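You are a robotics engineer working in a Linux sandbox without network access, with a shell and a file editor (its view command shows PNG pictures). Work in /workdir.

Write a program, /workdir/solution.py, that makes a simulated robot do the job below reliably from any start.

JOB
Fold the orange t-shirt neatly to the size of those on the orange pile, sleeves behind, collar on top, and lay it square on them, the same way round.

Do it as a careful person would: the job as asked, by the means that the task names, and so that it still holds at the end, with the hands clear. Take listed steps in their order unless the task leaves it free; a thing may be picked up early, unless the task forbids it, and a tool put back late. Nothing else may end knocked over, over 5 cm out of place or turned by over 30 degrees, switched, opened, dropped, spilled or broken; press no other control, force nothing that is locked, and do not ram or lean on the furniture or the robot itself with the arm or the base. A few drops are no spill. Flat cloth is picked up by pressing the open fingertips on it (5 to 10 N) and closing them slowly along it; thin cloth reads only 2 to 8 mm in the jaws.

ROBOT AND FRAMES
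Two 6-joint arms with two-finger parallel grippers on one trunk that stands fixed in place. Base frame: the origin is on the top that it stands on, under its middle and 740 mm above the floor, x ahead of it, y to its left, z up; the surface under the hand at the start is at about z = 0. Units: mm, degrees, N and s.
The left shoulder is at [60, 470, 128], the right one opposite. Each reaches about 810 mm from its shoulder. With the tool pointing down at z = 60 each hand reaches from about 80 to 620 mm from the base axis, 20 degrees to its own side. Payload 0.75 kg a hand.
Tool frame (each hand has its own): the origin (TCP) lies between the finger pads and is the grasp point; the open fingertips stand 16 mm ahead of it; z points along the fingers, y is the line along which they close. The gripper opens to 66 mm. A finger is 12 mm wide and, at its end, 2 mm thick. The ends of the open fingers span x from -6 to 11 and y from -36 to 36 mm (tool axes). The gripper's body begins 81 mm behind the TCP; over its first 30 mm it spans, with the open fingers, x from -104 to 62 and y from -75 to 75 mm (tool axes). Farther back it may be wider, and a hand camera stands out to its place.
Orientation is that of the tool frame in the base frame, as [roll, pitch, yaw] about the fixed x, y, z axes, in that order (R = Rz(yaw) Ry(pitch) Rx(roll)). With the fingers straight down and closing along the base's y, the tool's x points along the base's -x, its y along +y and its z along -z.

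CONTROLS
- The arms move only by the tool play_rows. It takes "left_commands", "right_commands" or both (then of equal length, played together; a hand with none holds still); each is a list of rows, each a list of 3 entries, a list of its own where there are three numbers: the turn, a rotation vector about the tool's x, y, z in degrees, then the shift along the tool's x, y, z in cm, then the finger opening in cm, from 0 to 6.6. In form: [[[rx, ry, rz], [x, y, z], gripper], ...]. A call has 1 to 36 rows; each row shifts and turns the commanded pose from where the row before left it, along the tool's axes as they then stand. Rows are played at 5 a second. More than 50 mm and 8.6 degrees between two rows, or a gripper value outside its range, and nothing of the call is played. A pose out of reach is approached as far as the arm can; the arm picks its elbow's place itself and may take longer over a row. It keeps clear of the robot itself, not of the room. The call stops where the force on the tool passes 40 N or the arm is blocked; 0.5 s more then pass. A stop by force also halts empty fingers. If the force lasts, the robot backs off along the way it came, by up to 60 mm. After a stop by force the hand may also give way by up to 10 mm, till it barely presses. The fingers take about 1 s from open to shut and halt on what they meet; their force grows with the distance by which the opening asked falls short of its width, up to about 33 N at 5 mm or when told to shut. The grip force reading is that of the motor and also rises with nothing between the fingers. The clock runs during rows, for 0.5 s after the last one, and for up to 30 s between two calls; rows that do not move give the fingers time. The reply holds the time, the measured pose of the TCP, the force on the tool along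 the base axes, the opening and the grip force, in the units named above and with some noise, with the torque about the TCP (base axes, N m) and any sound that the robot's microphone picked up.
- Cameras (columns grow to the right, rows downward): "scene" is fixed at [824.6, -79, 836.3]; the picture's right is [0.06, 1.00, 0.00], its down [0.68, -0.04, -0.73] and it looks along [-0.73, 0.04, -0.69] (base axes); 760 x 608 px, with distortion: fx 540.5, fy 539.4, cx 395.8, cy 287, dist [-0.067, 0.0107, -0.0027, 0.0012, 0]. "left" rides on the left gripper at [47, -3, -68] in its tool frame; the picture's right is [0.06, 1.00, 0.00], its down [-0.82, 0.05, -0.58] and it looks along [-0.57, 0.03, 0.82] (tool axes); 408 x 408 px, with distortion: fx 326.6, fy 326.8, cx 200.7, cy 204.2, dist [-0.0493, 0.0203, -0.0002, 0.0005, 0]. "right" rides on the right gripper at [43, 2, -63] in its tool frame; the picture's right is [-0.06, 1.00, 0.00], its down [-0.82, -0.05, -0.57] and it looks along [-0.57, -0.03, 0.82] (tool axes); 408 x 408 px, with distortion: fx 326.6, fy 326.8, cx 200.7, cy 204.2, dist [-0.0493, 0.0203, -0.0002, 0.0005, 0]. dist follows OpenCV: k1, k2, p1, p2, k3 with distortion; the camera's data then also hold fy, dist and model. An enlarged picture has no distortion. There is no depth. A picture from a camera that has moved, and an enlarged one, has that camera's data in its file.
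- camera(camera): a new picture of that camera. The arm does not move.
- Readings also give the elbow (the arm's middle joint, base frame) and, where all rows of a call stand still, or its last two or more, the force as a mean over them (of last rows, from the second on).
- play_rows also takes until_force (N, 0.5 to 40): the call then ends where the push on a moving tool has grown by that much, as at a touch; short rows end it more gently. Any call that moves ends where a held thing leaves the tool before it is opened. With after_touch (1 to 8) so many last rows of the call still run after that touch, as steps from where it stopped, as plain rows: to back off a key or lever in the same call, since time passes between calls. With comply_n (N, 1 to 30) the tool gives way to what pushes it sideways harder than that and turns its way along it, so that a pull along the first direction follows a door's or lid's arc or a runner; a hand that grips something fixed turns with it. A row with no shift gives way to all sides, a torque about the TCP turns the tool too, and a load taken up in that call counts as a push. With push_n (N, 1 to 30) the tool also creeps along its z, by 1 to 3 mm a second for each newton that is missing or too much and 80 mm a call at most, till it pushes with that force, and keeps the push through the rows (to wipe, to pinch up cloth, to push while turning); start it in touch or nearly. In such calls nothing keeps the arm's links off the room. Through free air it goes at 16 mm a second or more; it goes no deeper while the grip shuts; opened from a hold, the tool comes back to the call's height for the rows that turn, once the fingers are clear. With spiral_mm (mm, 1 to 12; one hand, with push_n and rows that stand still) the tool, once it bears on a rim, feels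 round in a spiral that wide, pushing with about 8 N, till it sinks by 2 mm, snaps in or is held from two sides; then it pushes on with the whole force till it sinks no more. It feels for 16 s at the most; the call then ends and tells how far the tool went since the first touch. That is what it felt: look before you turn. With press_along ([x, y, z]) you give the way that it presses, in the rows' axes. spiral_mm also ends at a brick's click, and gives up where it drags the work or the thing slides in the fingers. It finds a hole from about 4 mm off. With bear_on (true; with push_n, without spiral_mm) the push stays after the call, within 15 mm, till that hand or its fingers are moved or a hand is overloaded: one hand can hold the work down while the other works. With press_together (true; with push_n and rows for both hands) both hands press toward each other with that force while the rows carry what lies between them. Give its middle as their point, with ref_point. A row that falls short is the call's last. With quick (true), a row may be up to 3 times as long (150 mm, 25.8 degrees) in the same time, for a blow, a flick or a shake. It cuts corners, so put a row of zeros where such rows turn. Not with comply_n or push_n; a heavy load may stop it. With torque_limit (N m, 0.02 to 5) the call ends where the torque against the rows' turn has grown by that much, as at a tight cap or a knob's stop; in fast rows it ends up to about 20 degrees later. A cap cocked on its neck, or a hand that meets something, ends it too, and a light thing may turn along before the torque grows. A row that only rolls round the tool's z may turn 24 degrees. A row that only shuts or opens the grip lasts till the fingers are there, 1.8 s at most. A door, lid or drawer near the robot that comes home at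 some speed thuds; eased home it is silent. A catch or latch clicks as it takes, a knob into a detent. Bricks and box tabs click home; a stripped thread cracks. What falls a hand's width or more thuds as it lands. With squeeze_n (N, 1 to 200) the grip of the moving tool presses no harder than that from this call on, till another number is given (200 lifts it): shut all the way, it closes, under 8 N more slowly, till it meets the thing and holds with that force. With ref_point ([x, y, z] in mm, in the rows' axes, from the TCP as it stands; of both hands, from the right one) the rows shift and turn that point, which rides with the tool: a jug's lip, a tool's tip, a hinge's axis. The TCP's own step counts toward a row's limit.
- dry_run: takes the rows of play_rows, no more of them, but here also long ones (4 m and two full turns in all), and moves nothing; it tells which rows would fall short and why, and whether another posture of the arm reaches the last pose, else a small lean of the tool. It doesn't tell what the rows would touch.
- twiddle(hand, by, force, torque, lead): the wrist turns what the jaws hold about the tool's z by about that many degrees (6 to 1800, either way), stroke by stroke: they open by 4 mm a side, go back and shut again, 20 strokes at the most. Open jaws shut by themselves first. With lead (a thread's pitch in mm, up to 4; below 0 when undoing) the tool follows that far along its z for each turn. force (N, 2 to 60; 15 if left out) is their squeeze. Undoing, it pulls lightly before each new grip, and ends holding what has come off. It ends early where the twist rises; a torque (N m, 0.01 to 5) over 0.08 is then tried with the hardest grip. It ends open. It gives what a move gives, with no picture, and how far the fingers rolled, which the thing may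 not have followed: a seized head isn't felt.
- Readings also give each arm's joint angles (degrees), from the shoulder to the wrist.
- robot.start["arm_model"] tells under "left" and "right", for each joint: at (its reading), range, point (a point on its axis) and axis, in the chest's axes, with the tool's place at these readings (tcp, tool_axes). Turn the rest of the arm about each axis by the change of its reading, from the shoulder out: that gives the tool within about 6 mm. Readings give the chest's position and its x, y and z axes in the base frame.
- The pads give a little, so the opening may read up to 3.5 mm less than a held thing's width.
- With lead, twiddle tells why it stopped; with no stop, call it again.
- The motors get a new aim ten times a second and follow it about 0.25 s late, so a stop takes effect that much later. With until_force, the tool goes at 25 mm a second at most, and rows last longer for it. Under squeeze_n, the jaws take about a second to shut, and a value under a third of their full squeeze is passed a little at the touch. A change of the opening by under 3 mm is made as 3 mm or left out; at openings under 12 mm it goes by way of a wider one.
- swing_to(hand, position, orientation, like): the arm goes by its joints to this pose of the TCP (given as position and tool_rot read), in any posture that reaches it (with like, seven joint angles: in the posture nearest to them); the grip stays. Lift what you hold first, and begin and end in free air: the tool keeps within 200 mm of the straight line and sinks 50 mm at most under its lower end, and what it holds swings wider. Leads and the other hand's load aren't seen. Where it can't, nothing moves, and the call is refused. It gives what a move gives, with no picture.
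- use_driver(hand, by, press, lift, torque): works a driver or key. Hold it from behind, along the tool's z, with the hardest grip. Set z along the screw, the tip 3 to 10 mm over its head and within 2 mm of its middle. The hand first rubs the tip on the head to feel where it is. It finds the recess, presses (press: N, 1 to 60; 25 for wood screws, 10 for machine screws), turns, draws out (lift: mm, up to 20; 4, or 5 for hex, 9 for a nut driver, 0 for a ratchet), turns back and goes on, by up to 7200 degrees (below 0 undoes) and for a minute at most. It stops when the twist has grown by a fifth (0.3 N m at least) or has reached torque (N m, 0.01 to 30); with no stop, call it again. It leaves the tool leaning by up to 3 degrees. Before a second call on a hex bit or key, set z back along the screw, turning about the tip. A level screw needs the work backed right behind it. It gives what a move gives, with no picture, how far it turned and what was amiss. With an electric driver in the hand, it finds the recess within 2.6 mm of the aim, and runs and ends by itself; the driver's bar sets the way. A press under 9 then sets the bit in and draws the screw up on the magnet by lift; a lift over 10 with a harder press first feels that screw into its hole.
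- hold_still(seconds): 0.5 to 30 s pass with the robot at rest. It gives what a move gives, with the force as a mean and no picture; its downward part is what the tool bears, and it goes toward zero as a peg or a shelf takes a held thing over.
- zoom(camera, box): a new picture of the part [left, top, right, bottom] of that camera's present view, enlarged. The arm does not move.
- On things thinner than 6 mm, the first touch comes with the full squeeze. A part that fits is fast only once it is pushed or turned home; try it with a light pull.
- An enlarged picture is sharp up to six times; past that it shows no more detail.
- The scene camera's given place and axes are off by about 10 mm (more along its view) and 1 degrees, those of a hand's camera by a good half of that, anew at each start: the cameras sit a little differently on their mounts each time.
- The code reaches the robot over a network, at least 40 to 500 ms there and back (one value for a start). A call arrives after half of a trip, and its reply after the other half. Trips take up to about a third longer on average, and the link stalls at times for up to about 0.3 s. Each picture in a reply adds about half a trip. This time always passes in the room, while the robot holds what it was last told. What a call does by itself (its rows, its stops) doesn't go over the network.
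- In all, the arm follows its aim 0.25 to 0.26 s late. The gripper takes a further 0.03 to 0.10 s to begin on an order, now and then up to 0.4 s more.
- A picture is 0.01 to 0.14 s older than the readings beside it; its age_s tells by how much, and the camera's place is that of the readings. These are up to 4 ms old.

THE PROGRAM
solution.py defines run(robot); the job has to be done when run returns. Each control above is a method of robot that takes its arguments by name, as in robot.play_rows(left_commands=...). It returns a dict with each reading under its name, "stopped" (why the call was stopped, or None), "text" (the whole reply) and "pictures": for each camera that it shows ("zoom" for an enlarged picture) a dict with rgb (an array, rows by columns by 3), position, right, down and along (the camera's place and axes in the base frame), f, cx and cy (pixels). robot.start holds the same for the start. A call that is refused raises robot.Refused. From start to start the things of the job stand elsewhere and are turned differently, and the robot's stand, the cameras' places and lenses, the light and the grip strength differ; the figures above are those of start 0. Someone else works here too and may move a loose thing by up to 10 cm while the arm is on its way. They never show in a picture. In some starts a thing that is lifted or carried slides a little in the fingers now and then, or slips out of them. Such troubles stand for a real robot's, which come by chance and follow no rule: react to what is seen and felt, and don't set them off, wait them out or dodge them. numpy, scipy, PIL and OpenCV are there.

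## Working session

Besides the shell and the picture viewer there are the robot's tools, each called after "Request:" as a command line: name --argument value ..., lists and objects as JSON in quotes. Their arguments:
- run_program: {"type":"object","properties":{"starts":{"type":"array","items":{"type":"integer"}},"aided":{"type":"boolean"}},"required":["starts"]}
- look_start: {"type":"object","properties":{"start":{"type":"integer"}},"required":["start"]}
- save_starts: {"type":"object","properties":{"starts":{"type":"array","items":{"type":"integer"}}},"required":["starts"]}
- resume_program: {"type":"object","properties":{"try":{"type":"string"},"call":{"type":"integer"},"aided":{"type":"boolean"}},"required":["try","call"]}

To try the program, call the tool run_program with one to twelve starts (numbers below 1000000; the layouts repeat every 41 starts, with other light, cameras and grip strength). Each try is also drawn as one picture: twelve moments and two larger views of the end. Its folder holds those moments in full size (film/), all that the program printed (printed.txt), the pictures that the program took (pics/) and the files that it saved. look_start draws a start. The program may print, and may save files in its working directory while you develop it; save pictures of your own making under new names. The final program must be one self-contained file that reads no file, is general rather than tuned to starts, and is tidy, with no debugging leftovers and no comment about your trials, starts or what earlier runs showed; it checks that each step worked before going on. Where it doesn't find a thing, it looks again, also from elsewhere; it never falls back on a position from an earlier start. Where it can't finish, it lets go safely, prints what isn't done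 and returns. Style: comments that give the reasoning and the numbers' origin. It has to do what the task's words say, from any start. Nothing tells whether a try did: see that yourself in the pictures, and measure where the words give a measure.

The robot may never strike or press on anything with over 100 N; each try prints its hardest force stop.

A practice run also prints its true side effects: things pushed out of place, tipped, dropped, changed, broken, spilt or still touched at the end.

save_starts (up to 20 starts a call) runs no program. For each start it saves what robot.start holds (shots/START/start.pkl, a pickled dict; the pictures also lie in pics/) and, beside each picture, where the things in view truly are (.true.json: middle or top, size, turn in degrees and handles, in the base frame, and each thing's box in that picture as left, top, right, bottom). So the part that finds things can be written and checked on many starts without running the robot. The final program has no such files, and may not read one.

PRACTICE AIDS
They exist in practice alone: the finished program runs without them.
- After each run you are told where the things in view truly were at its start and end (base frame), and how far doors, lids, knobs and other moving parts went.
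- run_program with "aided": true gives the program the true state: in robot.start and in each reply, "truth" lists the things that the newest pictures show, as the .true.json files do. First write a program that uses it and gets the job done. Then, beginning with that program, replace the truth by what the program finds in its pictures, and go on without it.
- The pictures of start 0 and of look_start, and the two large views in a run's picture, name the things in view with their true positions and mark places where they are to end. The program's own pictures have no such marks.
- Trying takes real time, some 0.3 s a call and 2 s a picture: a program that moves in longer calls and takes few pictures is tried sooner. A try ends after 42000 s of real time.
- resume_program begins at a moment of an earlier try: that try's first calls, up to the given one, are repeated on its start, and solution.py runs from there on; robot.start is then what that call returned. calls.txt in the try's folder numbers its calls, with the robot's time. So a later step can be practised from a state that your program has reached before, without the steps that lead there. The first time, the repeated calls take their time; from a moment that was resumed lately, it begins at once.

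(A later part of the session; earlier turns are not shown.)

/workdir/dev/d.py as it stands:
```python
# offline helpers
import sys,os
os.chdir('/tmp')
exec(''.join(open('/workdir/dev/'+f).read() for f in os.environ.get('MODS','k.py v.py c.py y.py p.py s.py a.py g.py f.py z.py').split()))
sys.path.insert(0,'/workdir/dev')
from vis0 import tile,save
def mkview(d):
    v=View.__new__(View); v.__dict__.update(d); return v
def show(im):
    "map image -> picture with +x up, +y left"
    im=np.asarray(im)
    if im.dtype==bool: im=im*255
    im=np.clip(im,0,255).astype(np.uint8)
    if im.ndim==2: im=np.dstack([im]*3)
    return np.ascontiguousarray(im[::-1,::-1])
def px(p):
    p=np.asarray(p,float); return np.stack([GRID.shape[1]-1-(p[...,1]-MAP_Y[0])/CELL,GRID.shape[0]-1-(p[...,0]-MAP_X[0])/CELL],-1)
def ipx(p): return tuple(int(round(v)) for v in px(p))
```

```bash
cd /workdir/dev; cat looks.py big.py brief.py fin.py sc.py after.sh; ls ../runs; cat ../runs/030*/log.txt | cut -c1-260 | grep -v '^ *\[' | head -80
```

```text
exec(open('/workdir/dev/d.py').read())
import glob
def load_look(f,z=CLOTH_Z):
    D=pickle.load(open(f,'rb')); p=Stack(**{k:D['pile'][k] for k in ('centre','up','width','length','top')})
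    return D,p,TableMap([mkview(d) for d in D['views']],z,pile=p)
def crop_look(f,half=150,scale=1.0):
    D,p,T=load_look(f); im=show(T.colour)
    m=pieces(T.orange&~polygon_mask(p.corners(14)))[0]
    for t in D['truth'] or []:
        if 'own_corners' in t:
            for k,c in enumerate(t['own_corners']): cv2.circle(im,ipx(c[:2]),3,(255,0,0) if k<2 else (0,0,255),-1)
            cv2.circle(im,ipx(t['neck'][:2]),3,(0,160,0),-1)
    for g in D.get('marks',[]): cv2.drawMarker(im,ipx(g),(0,0,0),cv2.MARKER_CROSS,8)
    o=outline(m); c=ipx((o.min(0)+o.max(0))/2)
    im=np.pad(im,((300,300),(300,300),(0,0)))[c[1]+300-half:c[1]+300+half,c[0]+300-half:c[0]+300+half].copy()
    im=cv2.resize(im,None,fx=scale,fy=scale,interpolation=cv2.INTER_AREA if scale<1 else cv2.INTER_CUBIC)
    cv2.putText(im,f.split('_start')[1].replace('/look',':')[:-4]+' %.0f'%(area(m)/1000),(3,14),0,.5,(255,0,0),1)
    return im
if __name__=='__main__':
    run=sys.argv[1]; first=int(sys.argv[2]); n=int(sys.argv[3]); scale=float(sys.argv[4]); ims=[]
    ds=[f'/workdir/runs/{run}_start{s}' for s in sys.argv[5:]] or sorted(glob.glob(f'/workdir/runs/{run}_*'))
    for d in ds:
        fs=sorted(glob.glob(d+'/look*.pkl'))[first-1:first-1+n]
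        ims+=[crop_look(f,160,scale) for f in fs]
        if n<8 and len(ds)>6: ims+=[np.zeros((10,10,3),np.uint8)]*(n-len(fs))
        else: ims+=[np.zeros((10,10,3),np.uint8)]*(-len(fs)%min(n,7))
    cols=n*max(1,int(1600/(320*scale*n))) if n<8 else 7
    save('/tmp/a.png',tile(ims,cols))
exec(open('/workdir/dev/looks.py').read().split("if __name__")[0])
def fine(f,centre=None,half=270,cell=0.7,z=CLOTH_Z):
    D=pickle.load(open(f,'rb')); vs=[mkview(d) for d in D['views']]
    if centre is None:
        _,p,T=load_look(f); o=outline(pieces(T.orange&~polygon_mask(p.corners(14)))[0]); centre=(o.min(0)+o.max(0))/2
    P=lifted(plane_grid((-half,half),(-half,half),cell)+centre,z); acc=0; W=1e-9
    for v in vs:
        r=distance(P,v.position); w=((v.sample(v.unhidden().astype(np.float32),P)>0.99)*((v.position[2]-z)/r)**8*(400/r)**2)**3
        acc=acc+w[...,None]*v.sample(v.rgb,P); W=W+w
    im=show(acc/W[...,None])
    q=lambda p:tuple(int(a) for a in (im.shape[0]-1-(np.array(p[:2])-centre+half)/cell)[::-1])
    for t in D['truth'] or []:
        if 'own_corners' in t:
            for k,c in enumerate(t['own_corners']): cv2.circle(im,q(c),3,(255,0,0) if k<2 else (0,0,255),-1)
            cv2.circle(im,q(t['neck']),3,(0,160,0),-1)
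    for g in D.get('marks',[]): cv2.drawMarker(im,q(g),(0,0,0),cv2.MARKER_CROSS,8)
    cv2.putText(im,f.split('runs/')[1][:-4],(3,14),0,.5,(255,0,0),1)
    return im
if __name__=='__main__':
    # big.py cell half cols RUN_startS:look ...
    cell,half,cols=float(sys.argv[1]),float(sys.argv[2]),int(sys.argv[3]); ims=[]
    for a in sys.argv[4:]:
        d,ns=a.split(':')
        for n in ns.split(','):
            if n=='p':
                for f in sorted(glob.glob(f'/workdir/runs/{d}/pilelook*.pkl')): ims.append(fine(f,pickle.load(open(f,'rb'))['pile']['centre'],half,cell,55.))
            else: ims.append(fine(f'/workdir/runs/{d}/look{int(n):02d}.pkl',None,half,cell))
    save('/tmp/a.png',tile(ims,cols))
import sys,glob,re
run=sys.argv[1]
for d in ([f'/workdir/runs/{run}_start{s}' for s in sys.argv[2:]] or sorted(glob.glob(f'/workdir/runs/{run}_*'))):
    out=[]
    for l in open(d+'/log.txt'):
        w=l.split()
        if l.startswith('LOOK'): out.append('['+w[1]+']')
        elif l.startswith('CARRY'): out.append(w[1]+'('+''.join(h[0] for h in ('left','right') if h in l)+')')
        elif l.startswith('  area'): out.append(f'a{w[1]} m{w[3][1:]} f{w[5]}'+('' if w[7]=='None' else 'P')+' x'+w[w.index('flaws')+1])
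        elif l.startswith('  side'): out.append('r%.0f'%float(w[4]))
        elif l.startswith(('BLOCKED','MISF','GIVE','order','  swap','  folded','  FINAL','  mid-look','  scooped','  NOTE')): out.append('<'+' '.join(l.split())[:60]+'>')
    print(d.split('_')[-1]+':',' '.join(out)); print()
# fin.py cell half cols RUN_startS:look ... -> views centred on the pile (or the stored centre)
exec(open('/workdir/dev/big.py').read().split("if __name__=='__main__':\n    # big")[0])
cell,half,cols=float(sys.argv[1]),float(sys.argv[2]),int(sys.argv[3]); ims=[]
for a in sys.argv[4:]:
    d,ns=a.split(':')
    for n in ns.split(','):
        f=f'/workdir/runs/{d}/look{int(n):02d}.pkl'; D=pickle.load(open(f,'rb')); c=D.get('centre')
        im=fine(f,c,half,cell,D.get('z',15.))
        if c is not None:
            p=Stack(**{k:D['pile'][k] for k in ('centre','up','width','length','top')})
            cv2.polylines(im,[np.int32((im.shape[0]-1-(p.corners()-c+half)/cell)[:,::-1])],True,(0,0,255),1)
        ims.append(im)
save('/tmp/a.png',tile(ims,cols))
import sys,glob,cv2,numpy as np
sys.path.insert(0,'/workdir/dev')
from vis0 import tile,save
# sc.py RUN_startS l t r b scale cols nums...
d=sys.argv[1]; l,t,r,b=map(int,sys.argv[2:6]); s=float(sys.argv[6]); cols=int(sys.argv[7]); ims=[]
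fs=[f for n in sys.argv[8:] for f in glob.glob(f'/workdir/runs/{d}/pics/{int(n):03d}_*.png')] or sorted(glob.glob(f'/workdir/runs/{d}/pics/*scene.png'))
for f in fs:
    im=cv2.imread(f)[:,:,::-1]
    if 'scene' in f: im=im[t:b,l:r]
    im=cv2.resize(im,None,fx=s,fy=s,interpolation=cv2.INTER_CUBIC).copy(); cv2.putText(im,f.split('/')[-1][:-4],(3,14),0,.5,(255,0,0),1); ims.append(im)
save('/tmp/a.png',tile(ims,cols))
#!/bin/bash
# after.sh RUN: snaps + final view of the newest experiment -> /tmp/a.png
cd /workdir/runs; d=$(ls -d $1_*); date; grep "SNAP\|TRUTH\|grip\|TROUB\|NOTE" $d/log.txt | cut -c1-${2:-200} | sed "s/, None//g; s/\.0//g"; cd /workdir/dev
python fin.py 0.88 180 1 $d:$(ls ../runs/$d | grep look | cut -c5-6 | tail -1) && cp /tmp/a.png ../runs/$d/pics/999_top.png
python sc.py $d 0 0 760 608 0.85 4 $(ls ../runs/$d/pics | grep "png" | cut -c1-3 | grep -v "^000" | sort -u)
003_start8
004_start11
005_start11
005_start17
005_start18
005_start21
006_start0
006_start11
006_start12
006_start17
006_start18
006_start19
006_start21
006_start33
006_start35
006_start38
006_start6
006_start8
007_start17
007_start18
007_start19
007_start33
008_start0
008_start1
008_start11
008_start14
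008_start2
008_start22
008_start23
008_start24
008_start30
008_start33
008_start5
008_start8
009_start0
009_start1
009_start11
009_start12
009_start17
009_start18
009_start19
009_start2
009_start21
009_start30
009_start33
009_start8
010_start0
010_start1
010_start11
010_start12
010_start17
010_start18
010_start19
010_start2
010_start21
010_start33
010_start6
010_start8
011_start0
012_start5
013_start11
014_start11
015_start11
016_start11
017_start11
018_start10
018_start14
018_start15
018_start16
018_start20
018_start23
018_start24
018_start26
018_start28
018_start29
018_start31
018_start5
019_start11
020_start0
020_start1
020_start11
020_start12
020_start14
020_start17
020_start20
020_start27
020_start35
020_start5
020_start8
020_start9
021_start11
022_start0
022_start1
022_start2
022_start3
022_start4
022_start5
022_start6
022_start7
023_start11
024_start11
025_start11
026_start11
027_start11
028_start11
029_start11
030_start11
NOTE [337.1 -20.9] 1.2143519472203679
right 0.4880356246004872 
left 0.4880356246004872 
CARRY side 0.49 {'right': (array([ 156.4,  127.7,    0. , -178.8]), array([ 158.7,   20.8,   14. , -178.8])), 'left': (array([ 420.6,  171.3,    0. , -178.8]), array([ 424. ,    8.4,   14. , -178.8]))}
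  play t=364.2 rows 14 sim 5.5 real 4 r tip [154.4 125.8  84.5] err [-2.1 -1.7 -0.5] F [ -0.9 -10.5  -1.6] w 36.0/0
  play t=366.6 rows 8 sim 2.4 real 2 l tip [416.5 171.6  86.1] err [-4.   0.3  1.1] F [-5.4  4.3 -0.6] w 36.0/0
  play t=367.6 rows 2 sim 1.0 real 2 l tip [421.4 167.6  33.5] err [ 0.8 -3.7  5.6] F [ 0.3 -0.3  2. ] w 36.0/0 r tip [158.5 127.   27.6] err [ 1.8 -0.6 -0.3] F [ -1.9 -15.1  -1.5] w 36.0/0
  play t=368.9 rows 3 sim 1.3 real 10 l tip [419.5 169.2   8.4] err [ 3.3 -8.8 17.1] F [-0.1  0.1 16.5] w 35.4/0 r tip [157.1 126.2   4.9] err [3.4 2.7 7.6] F [0.3 9.3 9.4] w 36.2/0
  play t=370.1 rows 1 sim 1.2 real 17 l tip [419.  164.2   8.8] err [  2.7 -13.6  17.6] F [-0.5 -1.  14.3] w 3.5/33 r tip [158.  125.7   5. ] err [4.2 2.2 7.7] F [ 0.9 -4.6  6.2] w 2.3/33
pinched [('right', array([158. , 125.7,   5. ]), array([156.4, 127.7,  -0. ]), 2.3), ('left', array([419. , 164.2,   8.8]), array([420.6, 171.3,   0. ]), 3.5)]
  play t=374.2 rows 17 sim 4.1 real 57 l tip [425.    6.7  19.1] err [ 0.9 -1.6  5.1] F [-7.7  9.5  1.9] w 3.2/33 r tip [160.   22.1  18.9] err [1.2 1.3 4.9] F [ 0.  -0.1  1.6] w 2.3/33
  play t=379.8 rows 1 sim 5.6 real 68 l tip [424.2   7.   17.5] err [ 0.2 -1.5  3.5] F [-6.1  9.1  1.1] w 20.3/0 r tip [159.5  21.4  17.5] err [0.8 0.7 3.5] F [-1.3 -0.4  1.7] w 20.3/0
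  play t=381.4 rows 4 sim 1.6 real 17 l tip [422.8   8.7  69.3] err [1.2 0.3 0.4] F [ 1.7 -1.5  1.8] w 20.3/0 r tip [171.   -4.9  83.5] err [-1.2  1.8 -4.3] F [ 2.7  5.8 -3. ] w 20.3/0
  play t=384.6 rows 13 sim 3.2 real 5 l tip [302.  418.  268.7] err [ 2.  -1.9 -1.2] F [ 4.3 -2.2  2.4] w 66.1/0
  play t=387.7 rows 12 sim 3.1 real 2 r tip [ 297.6 -418.2  262.6] err [-2.2  1.5 -7.6] F [ 0.9  1.  -3.2] w 65.5/0
  play t=391.1 rows 13 sim 3.4 real 3 r tip [124.1 -90.4 488.8] err [-3.3 -5.3 -1.3] F [ 0.4 -5.2 -7.2] w 65.5/0
  play t=391.9 rows 1 sim 0.8 real 1 r tip [124.2 -90.1 489.2] err [-3.2 -5.  -0.9] F [ 0.4 -5.2 -7.7] w 65.5/0
  play t=394.6 rows 9 sim 2.7 real 2 l tip [126.  127.2 451.7] err [-1.   2.  -0.6] F [-3.1  5.8 -8.6] w 66.1/0
  play t=395.5 rows 1 sim 0.9 real 1 l tip [124.7 127.7 452.7] err [-2.2  2.5  0.4] F [-2.2  5.4 -8.2] w 66.1/0
LOOK 1 side 2 t 395.5 [([327.0, -48.0, 7.0], 38.0, 0.68)]
NOTE [319.5 -13.6] 2.519739599584326 [[np.float64(74.0), np.float64(79.0), np.float64(77.0), np.float64(79.0), np.float64(76.0)], [np.float64(157.0), np.float64(158.0), np.float64(160.0), np.float64(195.0), np.float64(172.0)]]
left 1.16420306458774 
right 1.16420306458774 
CARRY side 1.16 {'left': (array([ 148.9, -173.8,    0. ,    2.5]), array([144.3, -68.9,  14. ,   2.5])), 'right': (array([ 415.3, -199.1,    0. ,    2.5]), array([408.3, -40.3,  14. ,   2.5]))}
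  play t=399.9 rows 17 sim 4.4 real 3 l tip [ 150.8 -171.8   82.1] err [ 1.6  1.6 -2.9] F [-4.2 14.3 -0.4] w 36.0/0
  play t=402.9 rows 12 sim 3.0 real 2 r tip [ 413.9 -197.9   90.3] err [-1.5  1.   5.3] F [-0.7  0.6  1.7] w 35.4/0
  play t=404.0 rows 2 sim 1.1 real 1 l tip [ 151.8 -175.7   29.9] err [ 2.5 -1.9  2. ] F [-0.8  2.6  1.7] w 36.0/0 r tip [ 414.7 -197.4   33.7] err [-0.7  1.5  5.6] F [0.1 0.5 1.6] w 35.4/0
  play t=405.5 rows 3 sim 1.5 real 12 l tip [ 151.5 -172.     8.2] err [ 5.9 -4.7 13.2] F [ 1.8 -1.3 10.1] w 36.0/0 r tip [ 414.6 -197.9    6.7] err [ 2.4  5.6 15.3] F [ 0.3  0.2 15.5] w 35.1/0
  play t=411.1 rows 1 sim 5.6 real 88 l tip [ 146.1 -172.5    8.3] err [ 0.5 -5.2 13.3] F [-0.3  1.4  9. ] w 4.1/6 r tip [ 413.4 -192.2    7.1] err [ 1.1 11.2 15.7] F [-0.1  1.9 13.7] w 3.2/33
pinched [('left', array([ 146.1, -172.5,    8.3]), array([ 148.9, -173.8,   -0. ]), 4.1), ('right', array([ 413.4, -192.2,    7.1]), array([ 415.3, -199.1,   -0. ]), 3.2)]
  play t=414.7 rows 15 sim 3.6 real 39 l tip [144.5 -71.1  16.2] err [-0.2 -2.2  2.1] F [-0.2 -2.1  1.7] w 3.8/4 r tip [406.  -38.8  16.1] err [-2.5  1.4  2.2] F [ -7.6 -11.6   0.5] w 2.9/33
  play t=415.7 rows 1 sim 1.0 real 12 l tip [145.  -71.1  16.2] err [ 0.3 -2.2  2.1] F [-0.5  0.6  0.5] w 19.7/0 r tip [406.2 -38.7  15.4] err [-2.2  1.5  1.5] F [ -7.2 -11.7  -0.1] w 20.0/0
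  play t=417.4 rows 4 sim 1.7 real 15 l tip [140.  -49.3  78.5] err [  2.5   2.8 -13.6] F [ 0.1 -0.5 -4.2] w 19.7/0 r tip [405.4 -38.9  65.9] err [-2.9  1.3 -3.1] F [-6.5 -9.2 -2.3] w 20.0/0
  play t=421.5 rows 17 sim 4.1 real 4 l tip [301.3 419.4 269.4] err [ 1.4 -0.5 -0.5] F [ 4.6 -0.6  2.7] w 66.1/0
  play t=424.5 rows 12 sim 3.0 real 2 r tip [ 300.1 -419.8  267. ] err [ 0.1  0.  -3.1] F [3.8 1.3 2.6] w 66.1/0
  play t=430.2 rows 25 sim 5.7 real 4 r tip [295.3 -86.  412.3] err [-2.9 -3.1  0.3] F [-2.5 -7.8 -6.4] w 66.1/0
  play t=431.1 rows 1 sim 0.9 real 1 r tip [295.9 -85.1 412.9] err [-2.3 -2.3  0.8] F [-1.1 -3.1 -3.6] w 66.1/0
  play t=435.3 rows 16 sim 4.2 real 3 l tip [303.8 108.4 510.8] err [-0.1  4.2 -1.2] F [-3.8  2.8 -6.7] w 66.1/0
  play t=436.1 rows 1 sim 0.8 real 1 l tip [303.3 107.8 512.9] err [-0.7  3.7  0.8] F [-3.7  4.2 -7.6] w 66.1/0
LOOK 2 side 2 t 436.1 [([325.0, -27.0, 9.0], 41.0, 0.46)]
NOTE [313.9 -10.1] -1.9150216303354088 [[np.float64(55.0), np.float64(64.0), np.float64(69.0), np.float64(74.0), np.float64(80.0)], [np.float64(96.0), np.float64(89.0), np.float64(91.0), np.float64(87.0), np.float64(87.0)]]
left 0.165234013398889 
right 0.165234013398889 
CARRY side 0.17 {'left': (array([508.6,  50.9,   0. ,  88.1]), array([108.8,  64.2,  22. ,  88.1])), 'right': (array([498.1, -84.9,   0. ,  88.1]), array([110.3, -71.9,  22. ,  88.1]))}
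  play t=441.9 rows 24 sim 5.8 real 4 l tip [503.7  48.2  85.4] err [-4.8 -2.8  0.3] F [-10.5   7.   -1.1] w 44.1/0
  play t=446.4 rows 19 sim 4.5 real 3 r tip [497.8 -85.2  90.2] err [-0.3 -0.4  5.1] F [ 1.4 -0.2  2.5] w 44.1/0
  play t=447.5 rows 2 sim 1.1 real 1 l tip [507.1  47.   34.3] err [-1.5 -3.9  6.3] F [ 0.9 -0.8  2. ] w 44.1/0 r tip [498.8 -86.3  32.8] err [ 0.7 -1.4  4.8] F [0.1 0.3 3.1] w 44.1/0
  play t=448.7 rows 3 sim 1.2 real 8 l tip [507.4  47.9   9.9] err [ 0.8 -9.9 19.1] F [ 3.7 -1.5 11.7] w 44.4/1 r tip [498.  -82.6  11.2] err [ 4.3  3.8 18.6] F [ 1.5 -1.2 12.6] w 44.1/1
  play t=454.3 rows 1 sim 5.6 real 57 l tip [507.4  45.9   9.5] err [  0.7 -11.8  18.8] F [ 2.8 -2.9 10.1] w 3.2/33 r tip [494.1 -76.8  11. ] err [ 0.4  9.6 18.4] F [-1.7 -0.6 12.7] w 7.0/9
pinched [('left', array([507.4,  45.9,   9.5]), array([508.6,  50.9,   0. ]), 3.2), ('right', array([494.1, -76.8,  11. ]), array([498.1, -84.9,   0. ]), 7.0)]
  play t=459.8 rows 24 sim 5.5 real 69 l tip [108.9  61.1  28.1] err [-0.  -3.1  5.8] F [-1.  -1.   2.2] w 3.2/33 r tip [109.6 -69.   27. ] err [-0.9  2.9  4.8] F [-1.3  1.1  2.1] w 3.2/34
  play t=460.8 rows 1 sim 1.0 real 12 l tip [108.1  60.6  26.7] err [-0.7 -3.4  4.4] F [-0.7 -1.   2.7] w 28.1/0 r tip [109.3 -69.4  26. ] err [-1.2  2.4  3.8] F [-1.4  0.9  1.7] w 28.1/0
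  play t=462.2 rows 4 sim 1.4 real 15 l tip [93.2 91.3 94. ] err [ 1.7 -1.7 -0.9] F [-0.3 -5.6 -1.7] w 28.1/0 r tip [ 88.8 -98.3  92.3] err [ 1.4  1.8 -1.1] F [-0.8  4.3 -2.7] w 28.1/0
  play t=466.9 rows 20 sim 4.7 real 11 l tip [298.8 419.4 265.6] err [-1.  -0.6 -4.5] F [-0.9  0.  -2.4] w 66.1/0
  play t=471.5 rows 20 sim 4.6 real 4 r tip [ 297.3 -421.1  263.9] err [-2.6 -1.3 -6.2] F [-0.3  1.8 -3.1] w 66.1/0
  play t=475.4 rows 16 sim 3.9 real 3 l tip [155.8   3.9 396.8] err [-1.9  3.2 -1.6] F [-2.3  5.  -4.6] w 66.1/0
  play t=476.2 rows 1 sim 0.8 real 1 l tip [155.9   3.5 397.3] err [-1.8  2.8 -1.1] F [-1.2  5.5 -3.8] w 66.1/0
LOOK 3 side 1 t 476.2 [([193.0, -18.0, 18.0], 45.0, 0.24)]
  folded 162 x 224 sticks 12 square 0.87 [177.9 -16.9] 179.75838020111337
```

```bash
cd /workdir/dev; python brief.py 020 2>&1 | cut -c1-170 | head -150
```

```text
start0: <order -1> [1] a29 m.56 f0 x329 hang(r) [2] a42 m.59 f0P x188 hang(r) [3] a50 m.68 f0 x209 ends(lr) [4] a97 m.93 f1P x191 cuffs(lr) [5] a110 m.96 f1P x119 hem(lr)

start1: <order 1> [1] a30 m.55 f0 x285 hang(r) [2] a52 m.70 f0 x190 hang(r) [3] a48 m.62 f0 x184 ends(lr) [4] a89 m.94 f0 x125 hem(lr) <BLOCKED the fingers caught no clot

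start11: <order -1> [1] a29 m.55 f0 x266 hang(r) [2] a48 m.64 f0 x187 hang(r) [3] a56 m.70 f0 x178 ends(lr) [4] a100 m.86 f0 x189 cuffs(lr) [5] a107 m.96 f0 x128 hem(lr) 

start12: <order 1> [1] a29 m.46 f0 x391 hang(r) [2] a51 m.70 f0 x183 hang(r) [3] a46 m.61 f0 x232 hang(r) [4] a61 m.74 f0 x211 hang(r) [5] a60 m.77 f0 x249 ends(lr) [6] a

start14: <order -1> [1] a30 m.47 f0 x348 hang(r) [2] a47 m.65 f0 x189 hang(r) [3] a56 m.74 f0 x160 ends(lr)

start17: <order -1> [1] a29 m.47 f0 x283 hang(r) [2] a43 m.57 f0 x193 hang(r) [3] a48 m.64 f0 x199 ends(lr) [4] a97 m.92 f0 x180 cuffs(lr) [5] a108 m.96 f0 x119 hem(lr) [

start20: <order -1> [1] a30 m.47 f0 x396 hang(l) [2] a44 m.63 f0 x190 hang(r) [3] a57 m.71 f0 x243 hang(r) [4] a50 m.68 f0 x177 hang(r) [5] a42 m.58 f0 x250 hang(r) [6] a

start27: <order -1> [1] a29 m.55 f0 x277 hang(l) [2] a45 m.60 f0 x252 hang(l) [3] a50 m.65 f0 x196 ends(lr) [4] a93 m.96 f0 x216 cuffs(lr) [5] a107 m.95 f0 x124 hem(lr) [

start35: <order -1> [1] a29 m.46 f0 x462 hang(r) [2] a42 m.61 f0 x210 hang(r) [3] a47 m.64 f0 x239 hang(r) [4] a57 m.70 f0 x177 ends(lr) [5] a95 m.97 f1P x215 cuffs(lr) [

start5: <order -1> [1] a30 m.47 f0 x338 hang(r) [2] a48 m.65 f0 x182 hang(r) [3] a56 m.67 f0 x225 ends(lr) [4] a72 m.84 f0P x194 <swap? None None> diag(lr) [5] a87 m.92 f

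start8: <order -1> [1] a30 m.55 f0 x274 hang(l) [2] a46 m.63 f0 x175 hang(r) [3] a65 m.75 f0 x285 ends(lr) [4] a91 m.94 f0 x224 cuffs(lr) [5] a109 m.96 f0 x119 hem(lr) [6

start9: <order 1> [1] a30 m.48 f0 x380 hang(r) [2] a42 m.59 f0 x185 hang(r) [3] a46 m.63 f0 x203 ends(lr) [4] a80 m.83 f1P x255 ends(lr) [5] a87 m.88 f1P x234 cuffs(lr) [
```

```bash
cd /workdir/dev; python brief.py 020 2>&1 | grep -v '^$'; OMP_NUM_THREADS=1 python looks.py 020 4 7 0.7 0 1 11 17 27 8 35 9
```

```text
start0: <order -1> [1] a29 m.56 f0 x329 hang(r) [2] a42 m.59 f0P x188 hang(r) [3] a50 m.68 f0 x209 ends(lr) [4] a97 m.93 f1P x191 cuffs(lr) [5] a110 m.96 f1P x119 hem(lr) [6] a132 m.94 f-1 x32 hem(lr) <BLOCKED stopped in row 3 (left hand): the force on the tool > [7] a133 m.95 f-1 x30 hem(lr) [8] a132 m.93 f-1 x20 r189 side+1slv(l) [9] r104 r155 side+1hem(l) [10] r76 r197 side-1slv(l) <BLOCKED the fingers caught no cloth> [11] r161 side-1slv(l) [12] r89 r133 side-1hem(r) [13] r126 side-1hem(l) <BLOCKED left hand out of reach, approached as far as the arm> [14] r87 <MISFOLDED>
start1: <order 1> [1] a30 m.55 f0 x285 hang(r) [2] a52 m.70 f0 x190 hang(r) [3] a48 m.62 f0 x184 ends(lr) [4] a89 m.94 f0 x125 hem(lr) <BLOCKED the fingers caught no cloth> [5] a89 m.92 f0 x140 hem(lr)
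start11: <order -1> [1] a29 m.55 f0 x266 hang(r) [2] a48 m.64 f0 x187 hang(r) [3] a56 m.70 f0 x178 ends(lr) [4] a100 m.86 f0 x189 cuffs(lr) [5] a107 m.96 f0 x128 hem(lr) [6] a137 m.94 f1P x12 <swap? 112.0331292876066 None> hem(lr) [7] a126 m.92 f-1 x35 <swap? 120.70130222770347 None> hem(lr) [8] a120 m.90 f-1 x49 <swap? 115.17443081577939 None> hem(lr) [9] a126 m.92 f-1 x41 cuffs(lr) [10] a112 m.94 f1P x104 <swap? 111.86911542358489 None> hem(lr) [11] a129 m.93 f-1 x34 <swap? 117.61498905711322 None> hem(lr) [12] a132 m.92 f-1 x22 r199 side+1slv(r) [13] r70 r130 side+1hem(r) [14] r68 r200 side-1slv(l) [15] r51 r92 <MISFOLDED>
start12: <order 1> [1] a29 m.46 f0 x391 hang(r) [2] a51 m.70 f0 x183 hang(r) [3] a46 m.61 f0 x232 hang(r) [4] a61 m.74 f0 x211 hang(r) [5] a60 m.77 f0 x249 ends(lr) [6] a95 m.91 f0 x218 cuffs(lr) [7] a112 m.96 f0 x110 hem(lr) [8] a126 m.90 f1P x10 <swap? None None> <swap? None None> diag(lr) [9] a98 m.95 f1P x211 cuffs(lr) [10] a107 m.96 f0 x127 hem(lr) [11] a123 m.89 f1P x30 <swap? None 36.862600865236686> swap(lr) [12] a70 m.80 f0 x194 hem(lr) [13] a120 m.91 f-1 x66 hem(lr) [14] a122 m.93 f-1 x69 cuffs(lr) [15] a90 m.85 f0P x152 <swap? None None> cuffs(lr) [16] a66 m.73 f0 x278 ends(lr) [17] a95 m.94 f1P x211 cuffs(lr) [18] a115 m.94 f1P x102 <GIVE UP too many tries>
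start14: <order -1> [1] a30 m.47 f0 x348 hang(r) [2] a47 m.65 f0 x189 hang(r) [3] a56 m.74 f0 x160 ends(lr)
start17: <order -1> [1] a29 m.47 f0 x283 hang(r) [2] a43 m.57 f0 x193 hang(r) [3] a48 m.64 f0 x199 ends(lr) [4] a97 m.92 f0 x180 cuffs(lr) [5] a108 m.96 f0 x119 hem(lr) [6] a127 m.88 f-1 x32 hem(lr) [7] a134 m.95 f-1 x20 r224 side+1slv(l) [8] r104 r143 <MISFOLDED>
start20: <order -1> [1] a30 m.47 f0 x396 hang(l) [2] a44 m.63 f0 x190 hang(r) [3] a57 m.71 f0 x243 hang(r) [4] a50 m.68 f0 x177 hang(r) [5] a42 m.58 f0 x250 hang(r) [6] a43 m.61 f0 x182 hang(r) [7] a53 m.64 f0P x260 ends(lr)
start27: <order -1> [1] a29 m.55 f0 x277 hang(l) [2] a45 m.60 f0 x252 hang(l) [3] a50 m.65 f0 x196 ends(lr) [4] a93 m.96 f0 x216 cuffs(lr) [5] a107 m.95 f0 x124 hem(lr) [6] a124 m.89 f0P x70 <swap? None None> hem(lr) [7] a110 m.86 f0 x72 hem(lr) [8] a115 m.90 f0 x74 hem(lr) [9] a111 m.90 f0 x95 cuffs(lr) <BLOCKED stopped in row 13 (right hand): the held thing left > [10] a26 m.43 f0 x392 hang(l) [11] a30 m.55 f0 x318 hang(l) [12] a56 m.70 f0 x183 ends(lr) [13] a71 m.87 f0 x170 ends(lr) <BLOCKED stopped in row 1 (left hand): the force on the tool > [14] a72 m.88 f0 x166 ends(lr) [15] a88 m.91 f0 x235 cuffs(lr) [16] a108 m.94 f0 x121 hem(lr) [17] a131 m.93 f1P x9 <swap? None None> <swap? None None> diag(lr) [18] a93 m.97 f1P x213 <GIVE UP too many tries>
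start35: <order -1> [1] a29 m.46 f0 x462 hang(r) [2] a42 m.61 f0 x210 hang(r) [3] a47 m.64 f0 x239 hang(r) [4] a57 m.70 f0 x177 ends(lr) [5] a95 m.97 f1P x215 cuffs(lr) [6] a105 m.96 f0 x128 hem(lr) [7] a137 m.96 f1P x7 <swap? None 51.320269996883084> swap(lr) [8] a94 m.91 f0 x153 hem(lr) [9] a132 m.92 f-1 x19 r183 side+1slv(l) [10] r102 r105 side+1hem(l) [11] r59 r196 side-1slv(l) [12] r94 r146 side-1hem(l) [13] r79 <MISFOLDED>
start5: <order -1> [1] a30 m.47 f0 x338 hang(r) [2] a48 m.65 f0 x182 hang(r) [3] a56 m.67 f0 x225 ends(lr) [4] a72 m.84 f0P x194 <swap? None None> diag(lr) [5] a87 m.92 f0 x228 cuffs(lr) [6] a107 m.96 f0 x121 hem(lr) [7] a122 m.90 f-1 x51 hem(lr) <BLOCKED left hand out of reach, approached as far as the arm> [8] a121 m.90 f-1 x58 hem(lr) <BLOCKED left hand out of reach, approached as far as the arm> [9] a121 m.90 f-1 x60 hem(lr) <BLOCKED left hand out of reach, approached as far as the arm> [10] a121 m.90 f-1 x59 cuffs(lr) [11] a107 m.94 f0 x127 hem(lr) [12] a126 m.93 f-1 x40 hem(lr) [13] a125 m.91 f-1 x45 hem(lr) [14] a127 m.93 f-1 x56 hem(lr) <BLOCKED left hand out of reach, approached as far as the arm> [15] a126 m.92 f-1 x56 cuffs(lr) <BLOCKED stopped in row 6 (right hand): the held thing left t> [16] a28 m.46 f0 x300 hang(r) [17] a43 m.60 f0 x223 hang(r) [18] a45 m.63 f0 x237 <GIVE UP too many tries>
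start8: <order -1> [1] a30 m.55 f0 x274 hang(l) [2] a46 m.63 f0 x175 hang(r) [3] a65 m.75 f0 x285 ends(lr) [4] a91 m.94 f0 x224 cuffs(lr) [5] a109 m.96 f0 x119 hem(lr) [6] a139 m.94 f1P x7 <swap? None None> <swap? None 40.80378599831863> swap(lr) [7] a95 m.89 f0 x142 hem(lr) [8] a132 m.92 f-1 x17 r190 side+1slv(l) [9] r101 r141 side+1hem(l) [10] r47 r174 side-1slv(r) [11] r111 r126 side-1hem(r) [12] r63 cross(lr) [13] <folded 186 x 213 sticks 7 square 0.88 [162.3 13.4] 177.34819> [14] tow248(l) <scooped 5.3 grip local [-42.3 -50.8] [-48.6 -69.1] 247.5> [15] <mid-look off 6.4 gone 280 (array([321.2, 294.4]), array([-1.> [16] <FINAL off [ 4.8 -26. ] turn -21.3>
start9: <order 1> [1] a30 m.48 f0 x380 hang(r) [2] a42 m.59 f0 x185 hang(r) [3] a46 m.63 f0 x203 ends(lr) [4] a80 m.83 f1P x255 ends(lr) [5] a87 m.88 f1P x234 cuffs(lr) [6] a103 m.95 f0 x137 hem(lr) [7] a139 m.95 f-1 x15 r160 side+1hem(l) [8] r67 r166 side+1slv(l) [9] r97 r159 side-1hem(r) [10] r114 side-1hem(l) <BLOCKED the fingers caught no cloth> [11] r123 side-1hem(l) [12] <MISFOLDED>
```

View /tmp/a.png

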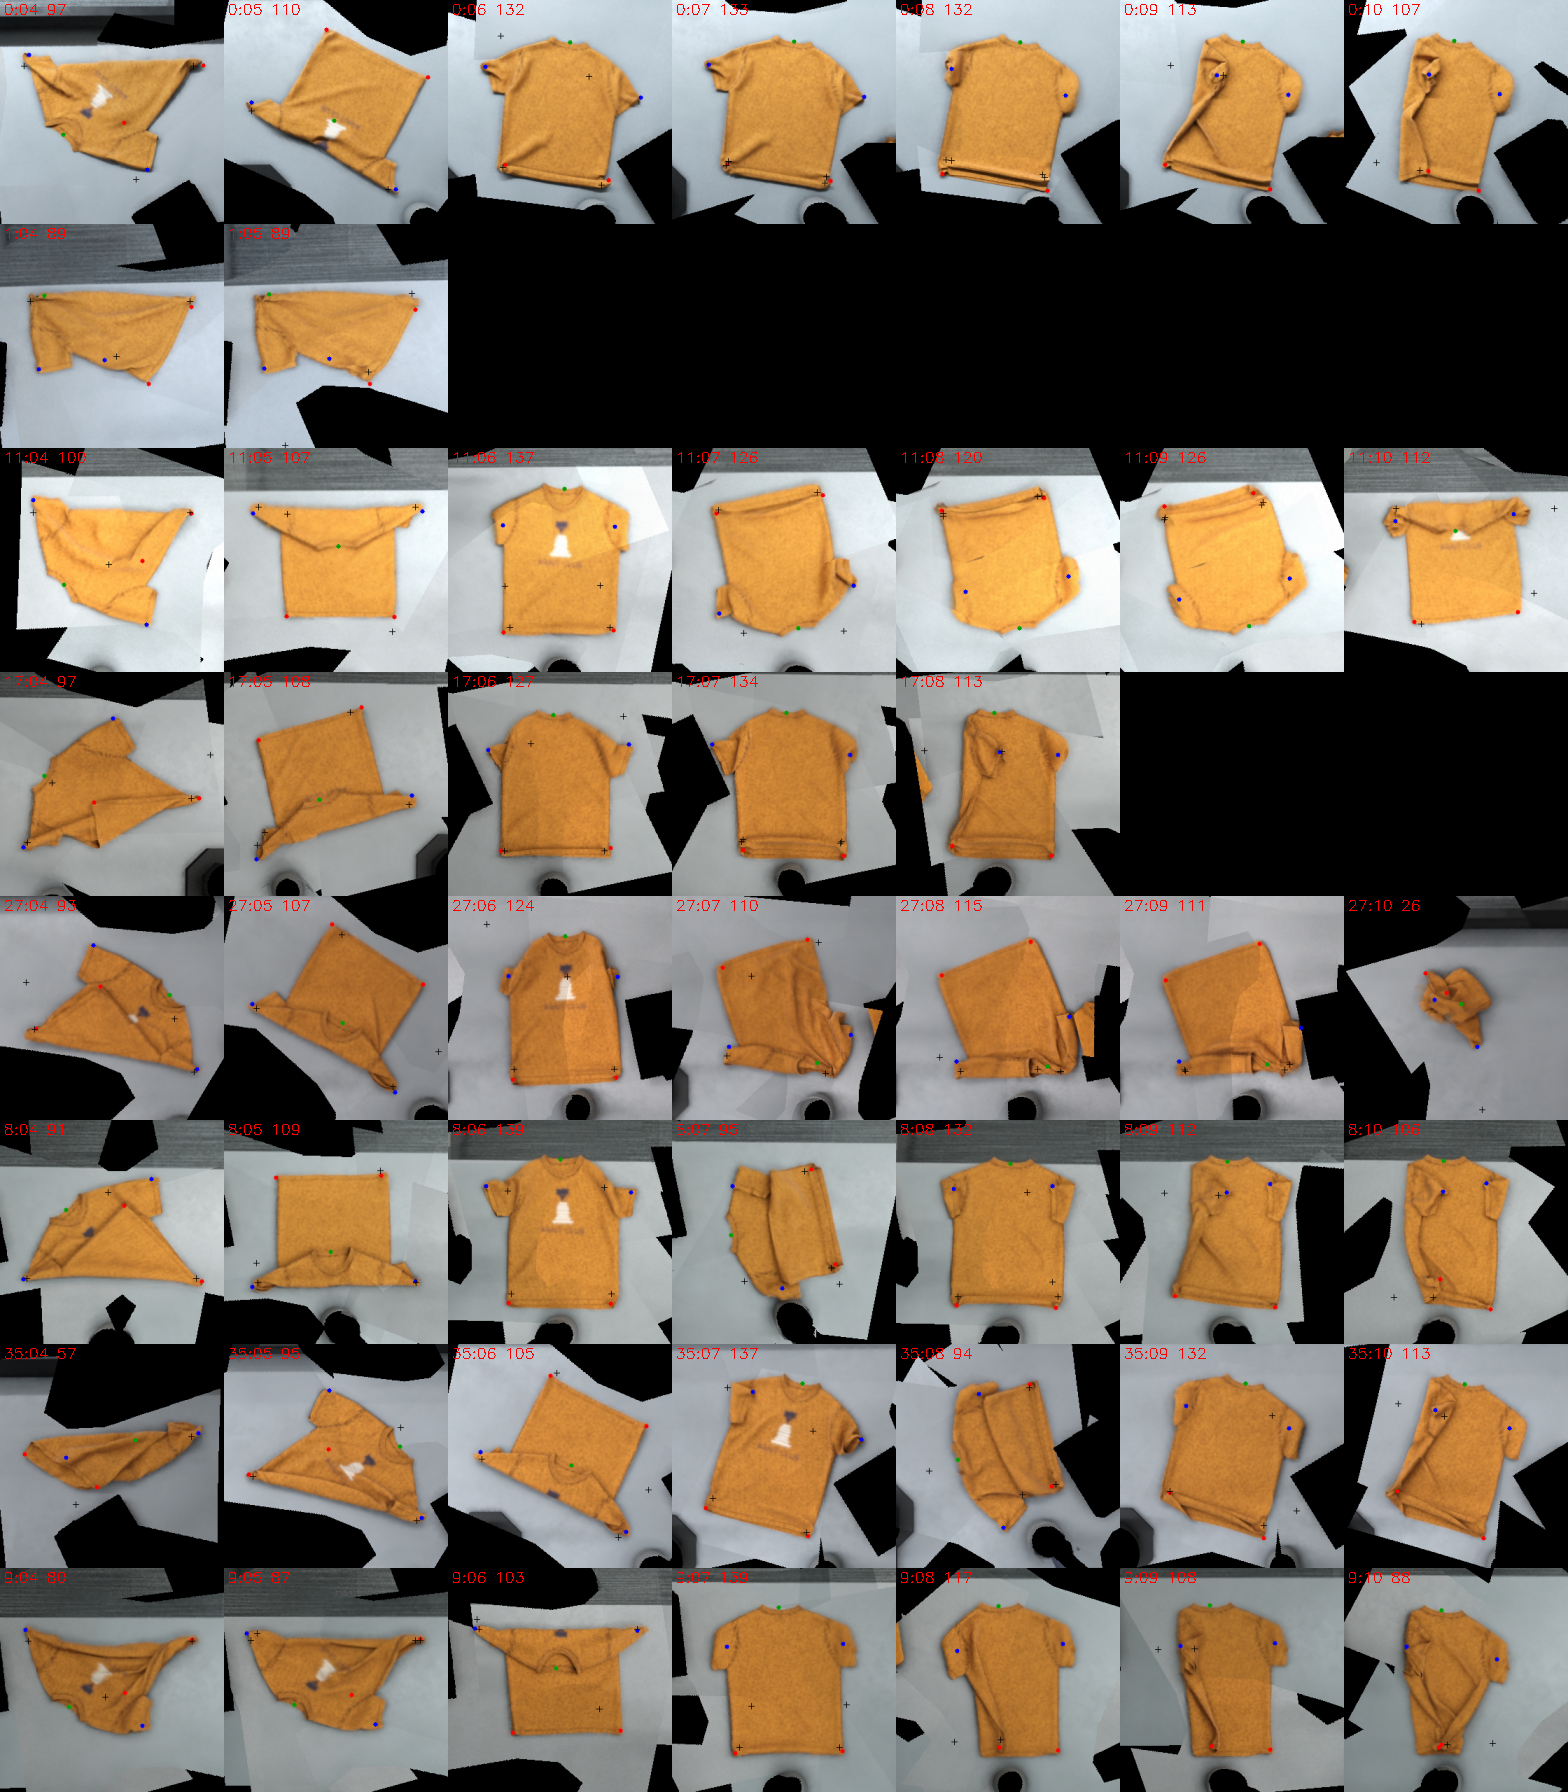

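```bash
cd /workdir/dev; export OMP_NUM_THREADS=1; python big.py 1.0 260 3 013_start11:1 030_start11:1,2,3 014_start11:4,5; cp /tmp/a.png /tmp/b.png; python fin.py 0.6 170 1 029_start11:1; grep "SNAP\|TRUTH\|grip\|TROUB\|NOTE\|felt\|glide" ../runs/029*/log.txt | cut -c1-900
```

```text
NOTE true [array([278., 310., 173.]), array([280., 322., 170.])]
felt {'left': np.float64(3.971137684694188), 'right': np.float64(3.0340814616306275)}
glide [array([1. , 1.8, 0.6]), array([ 0.7, -2.1,  2.2])]
glide [array([-1. ,  1.1, -5.3]), array([ 0.3, -0.7, -4. ])]
glide [array([-0.7,  1.4, -1.2]), array([ 0.1, -0. , -3.1])]
glide [array([-0.5,  0.3,  0.1]), array([ 0.3, -0.9, -0.5])]
glide [array([-0.8,  0.7,  0.4]), array([-0.3, -0. , -0. ])]
glide [array([-0.2,  0.3, -0.3]), array([ 0.1, -0.5, -0.4])]
grip [array([-51.7, -51.4]), array([-52.2,  50.7])]
SNAP shut [('ora', [202.0, -20.0, 19.0], None, 52.0), ('fol', [278.0, 310.0, 31.0], 83.0, None), ('fol', [280.0, 322.0, 10.0], 80.0, None)]
SNAP 3 [('ora', [199.0, -23.0, 103.0], None, 155.0), ('fol', [278.0, 310.0, 31.0], 83.0, None), ('fol', [280.0, 322.0, 10.0], 80.0, None)]
SNAP 5 [('ora', [181.0, -22.0, 195.0], None, 247.0), ('fol', [278.0, 310.0, 31.0], 83.0, None), ('fol', [280.0, 322.0, 10.0], 80.0, None)]
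SNAP 6 [('ora', [165.0, 323.0, 205.0], None, 257.0), ('fol', [278.0, 310.0, 31.0], 83.0, None), ('fol', [280.0, 322.0, 10.0], 80.0, None)]
SNAP 11 [('ora', [173.0, 324.0, 172.0], None, 230.0), ('fol', [278.0, 310.0, 31.0], 83.0, None), ('fol', [280.0, 322.0, 10.0], 80.0, None)]
SNAP 12 [('ora', [266.0, 307.0, 111.0], None, 161.0), ('fol', [278.0, 310.0, 31.0], 83.0, None), ('fol', [280.0, 322.0, 10.0], 80.0, None)]
SNAP 14 [('ora', [299.0, 302.0, 61.0], None, 100.0), ('fol', [278.0, 310.0, 31.0], 83.0, None), ('fol', [280.0, 322.0, 10.0], 80.0, None)]
SNAP free [('ora', [301.0, 284.0, 62.0], None, 98.0), ('fol', [280.0, 295.0, 31.0], 76.0, None), ('fol', [283.0, 304.0, 10.0], 75.0, None)]
TRUTH [{'name': 'orange t-shirt', 'centre': [301.0, 284.0, 62.0], 'corners': [[194.0, 213.0, 35.0], [360.0, 171.0, 58.0], [394.0, 360.0, 67.0], [218.0, 394.0, 53.0]], 'top_z': 98.0, 'own_corners': [[238.0, 235.0, 51.0], [251.0, 316.0, 49.0], [313.0, 382.0, 48.0], [271.0, 225.0, 70.0]], 'lies_open': 0.27, 'neck': [193.0, 314.0, 43.0]}]
```

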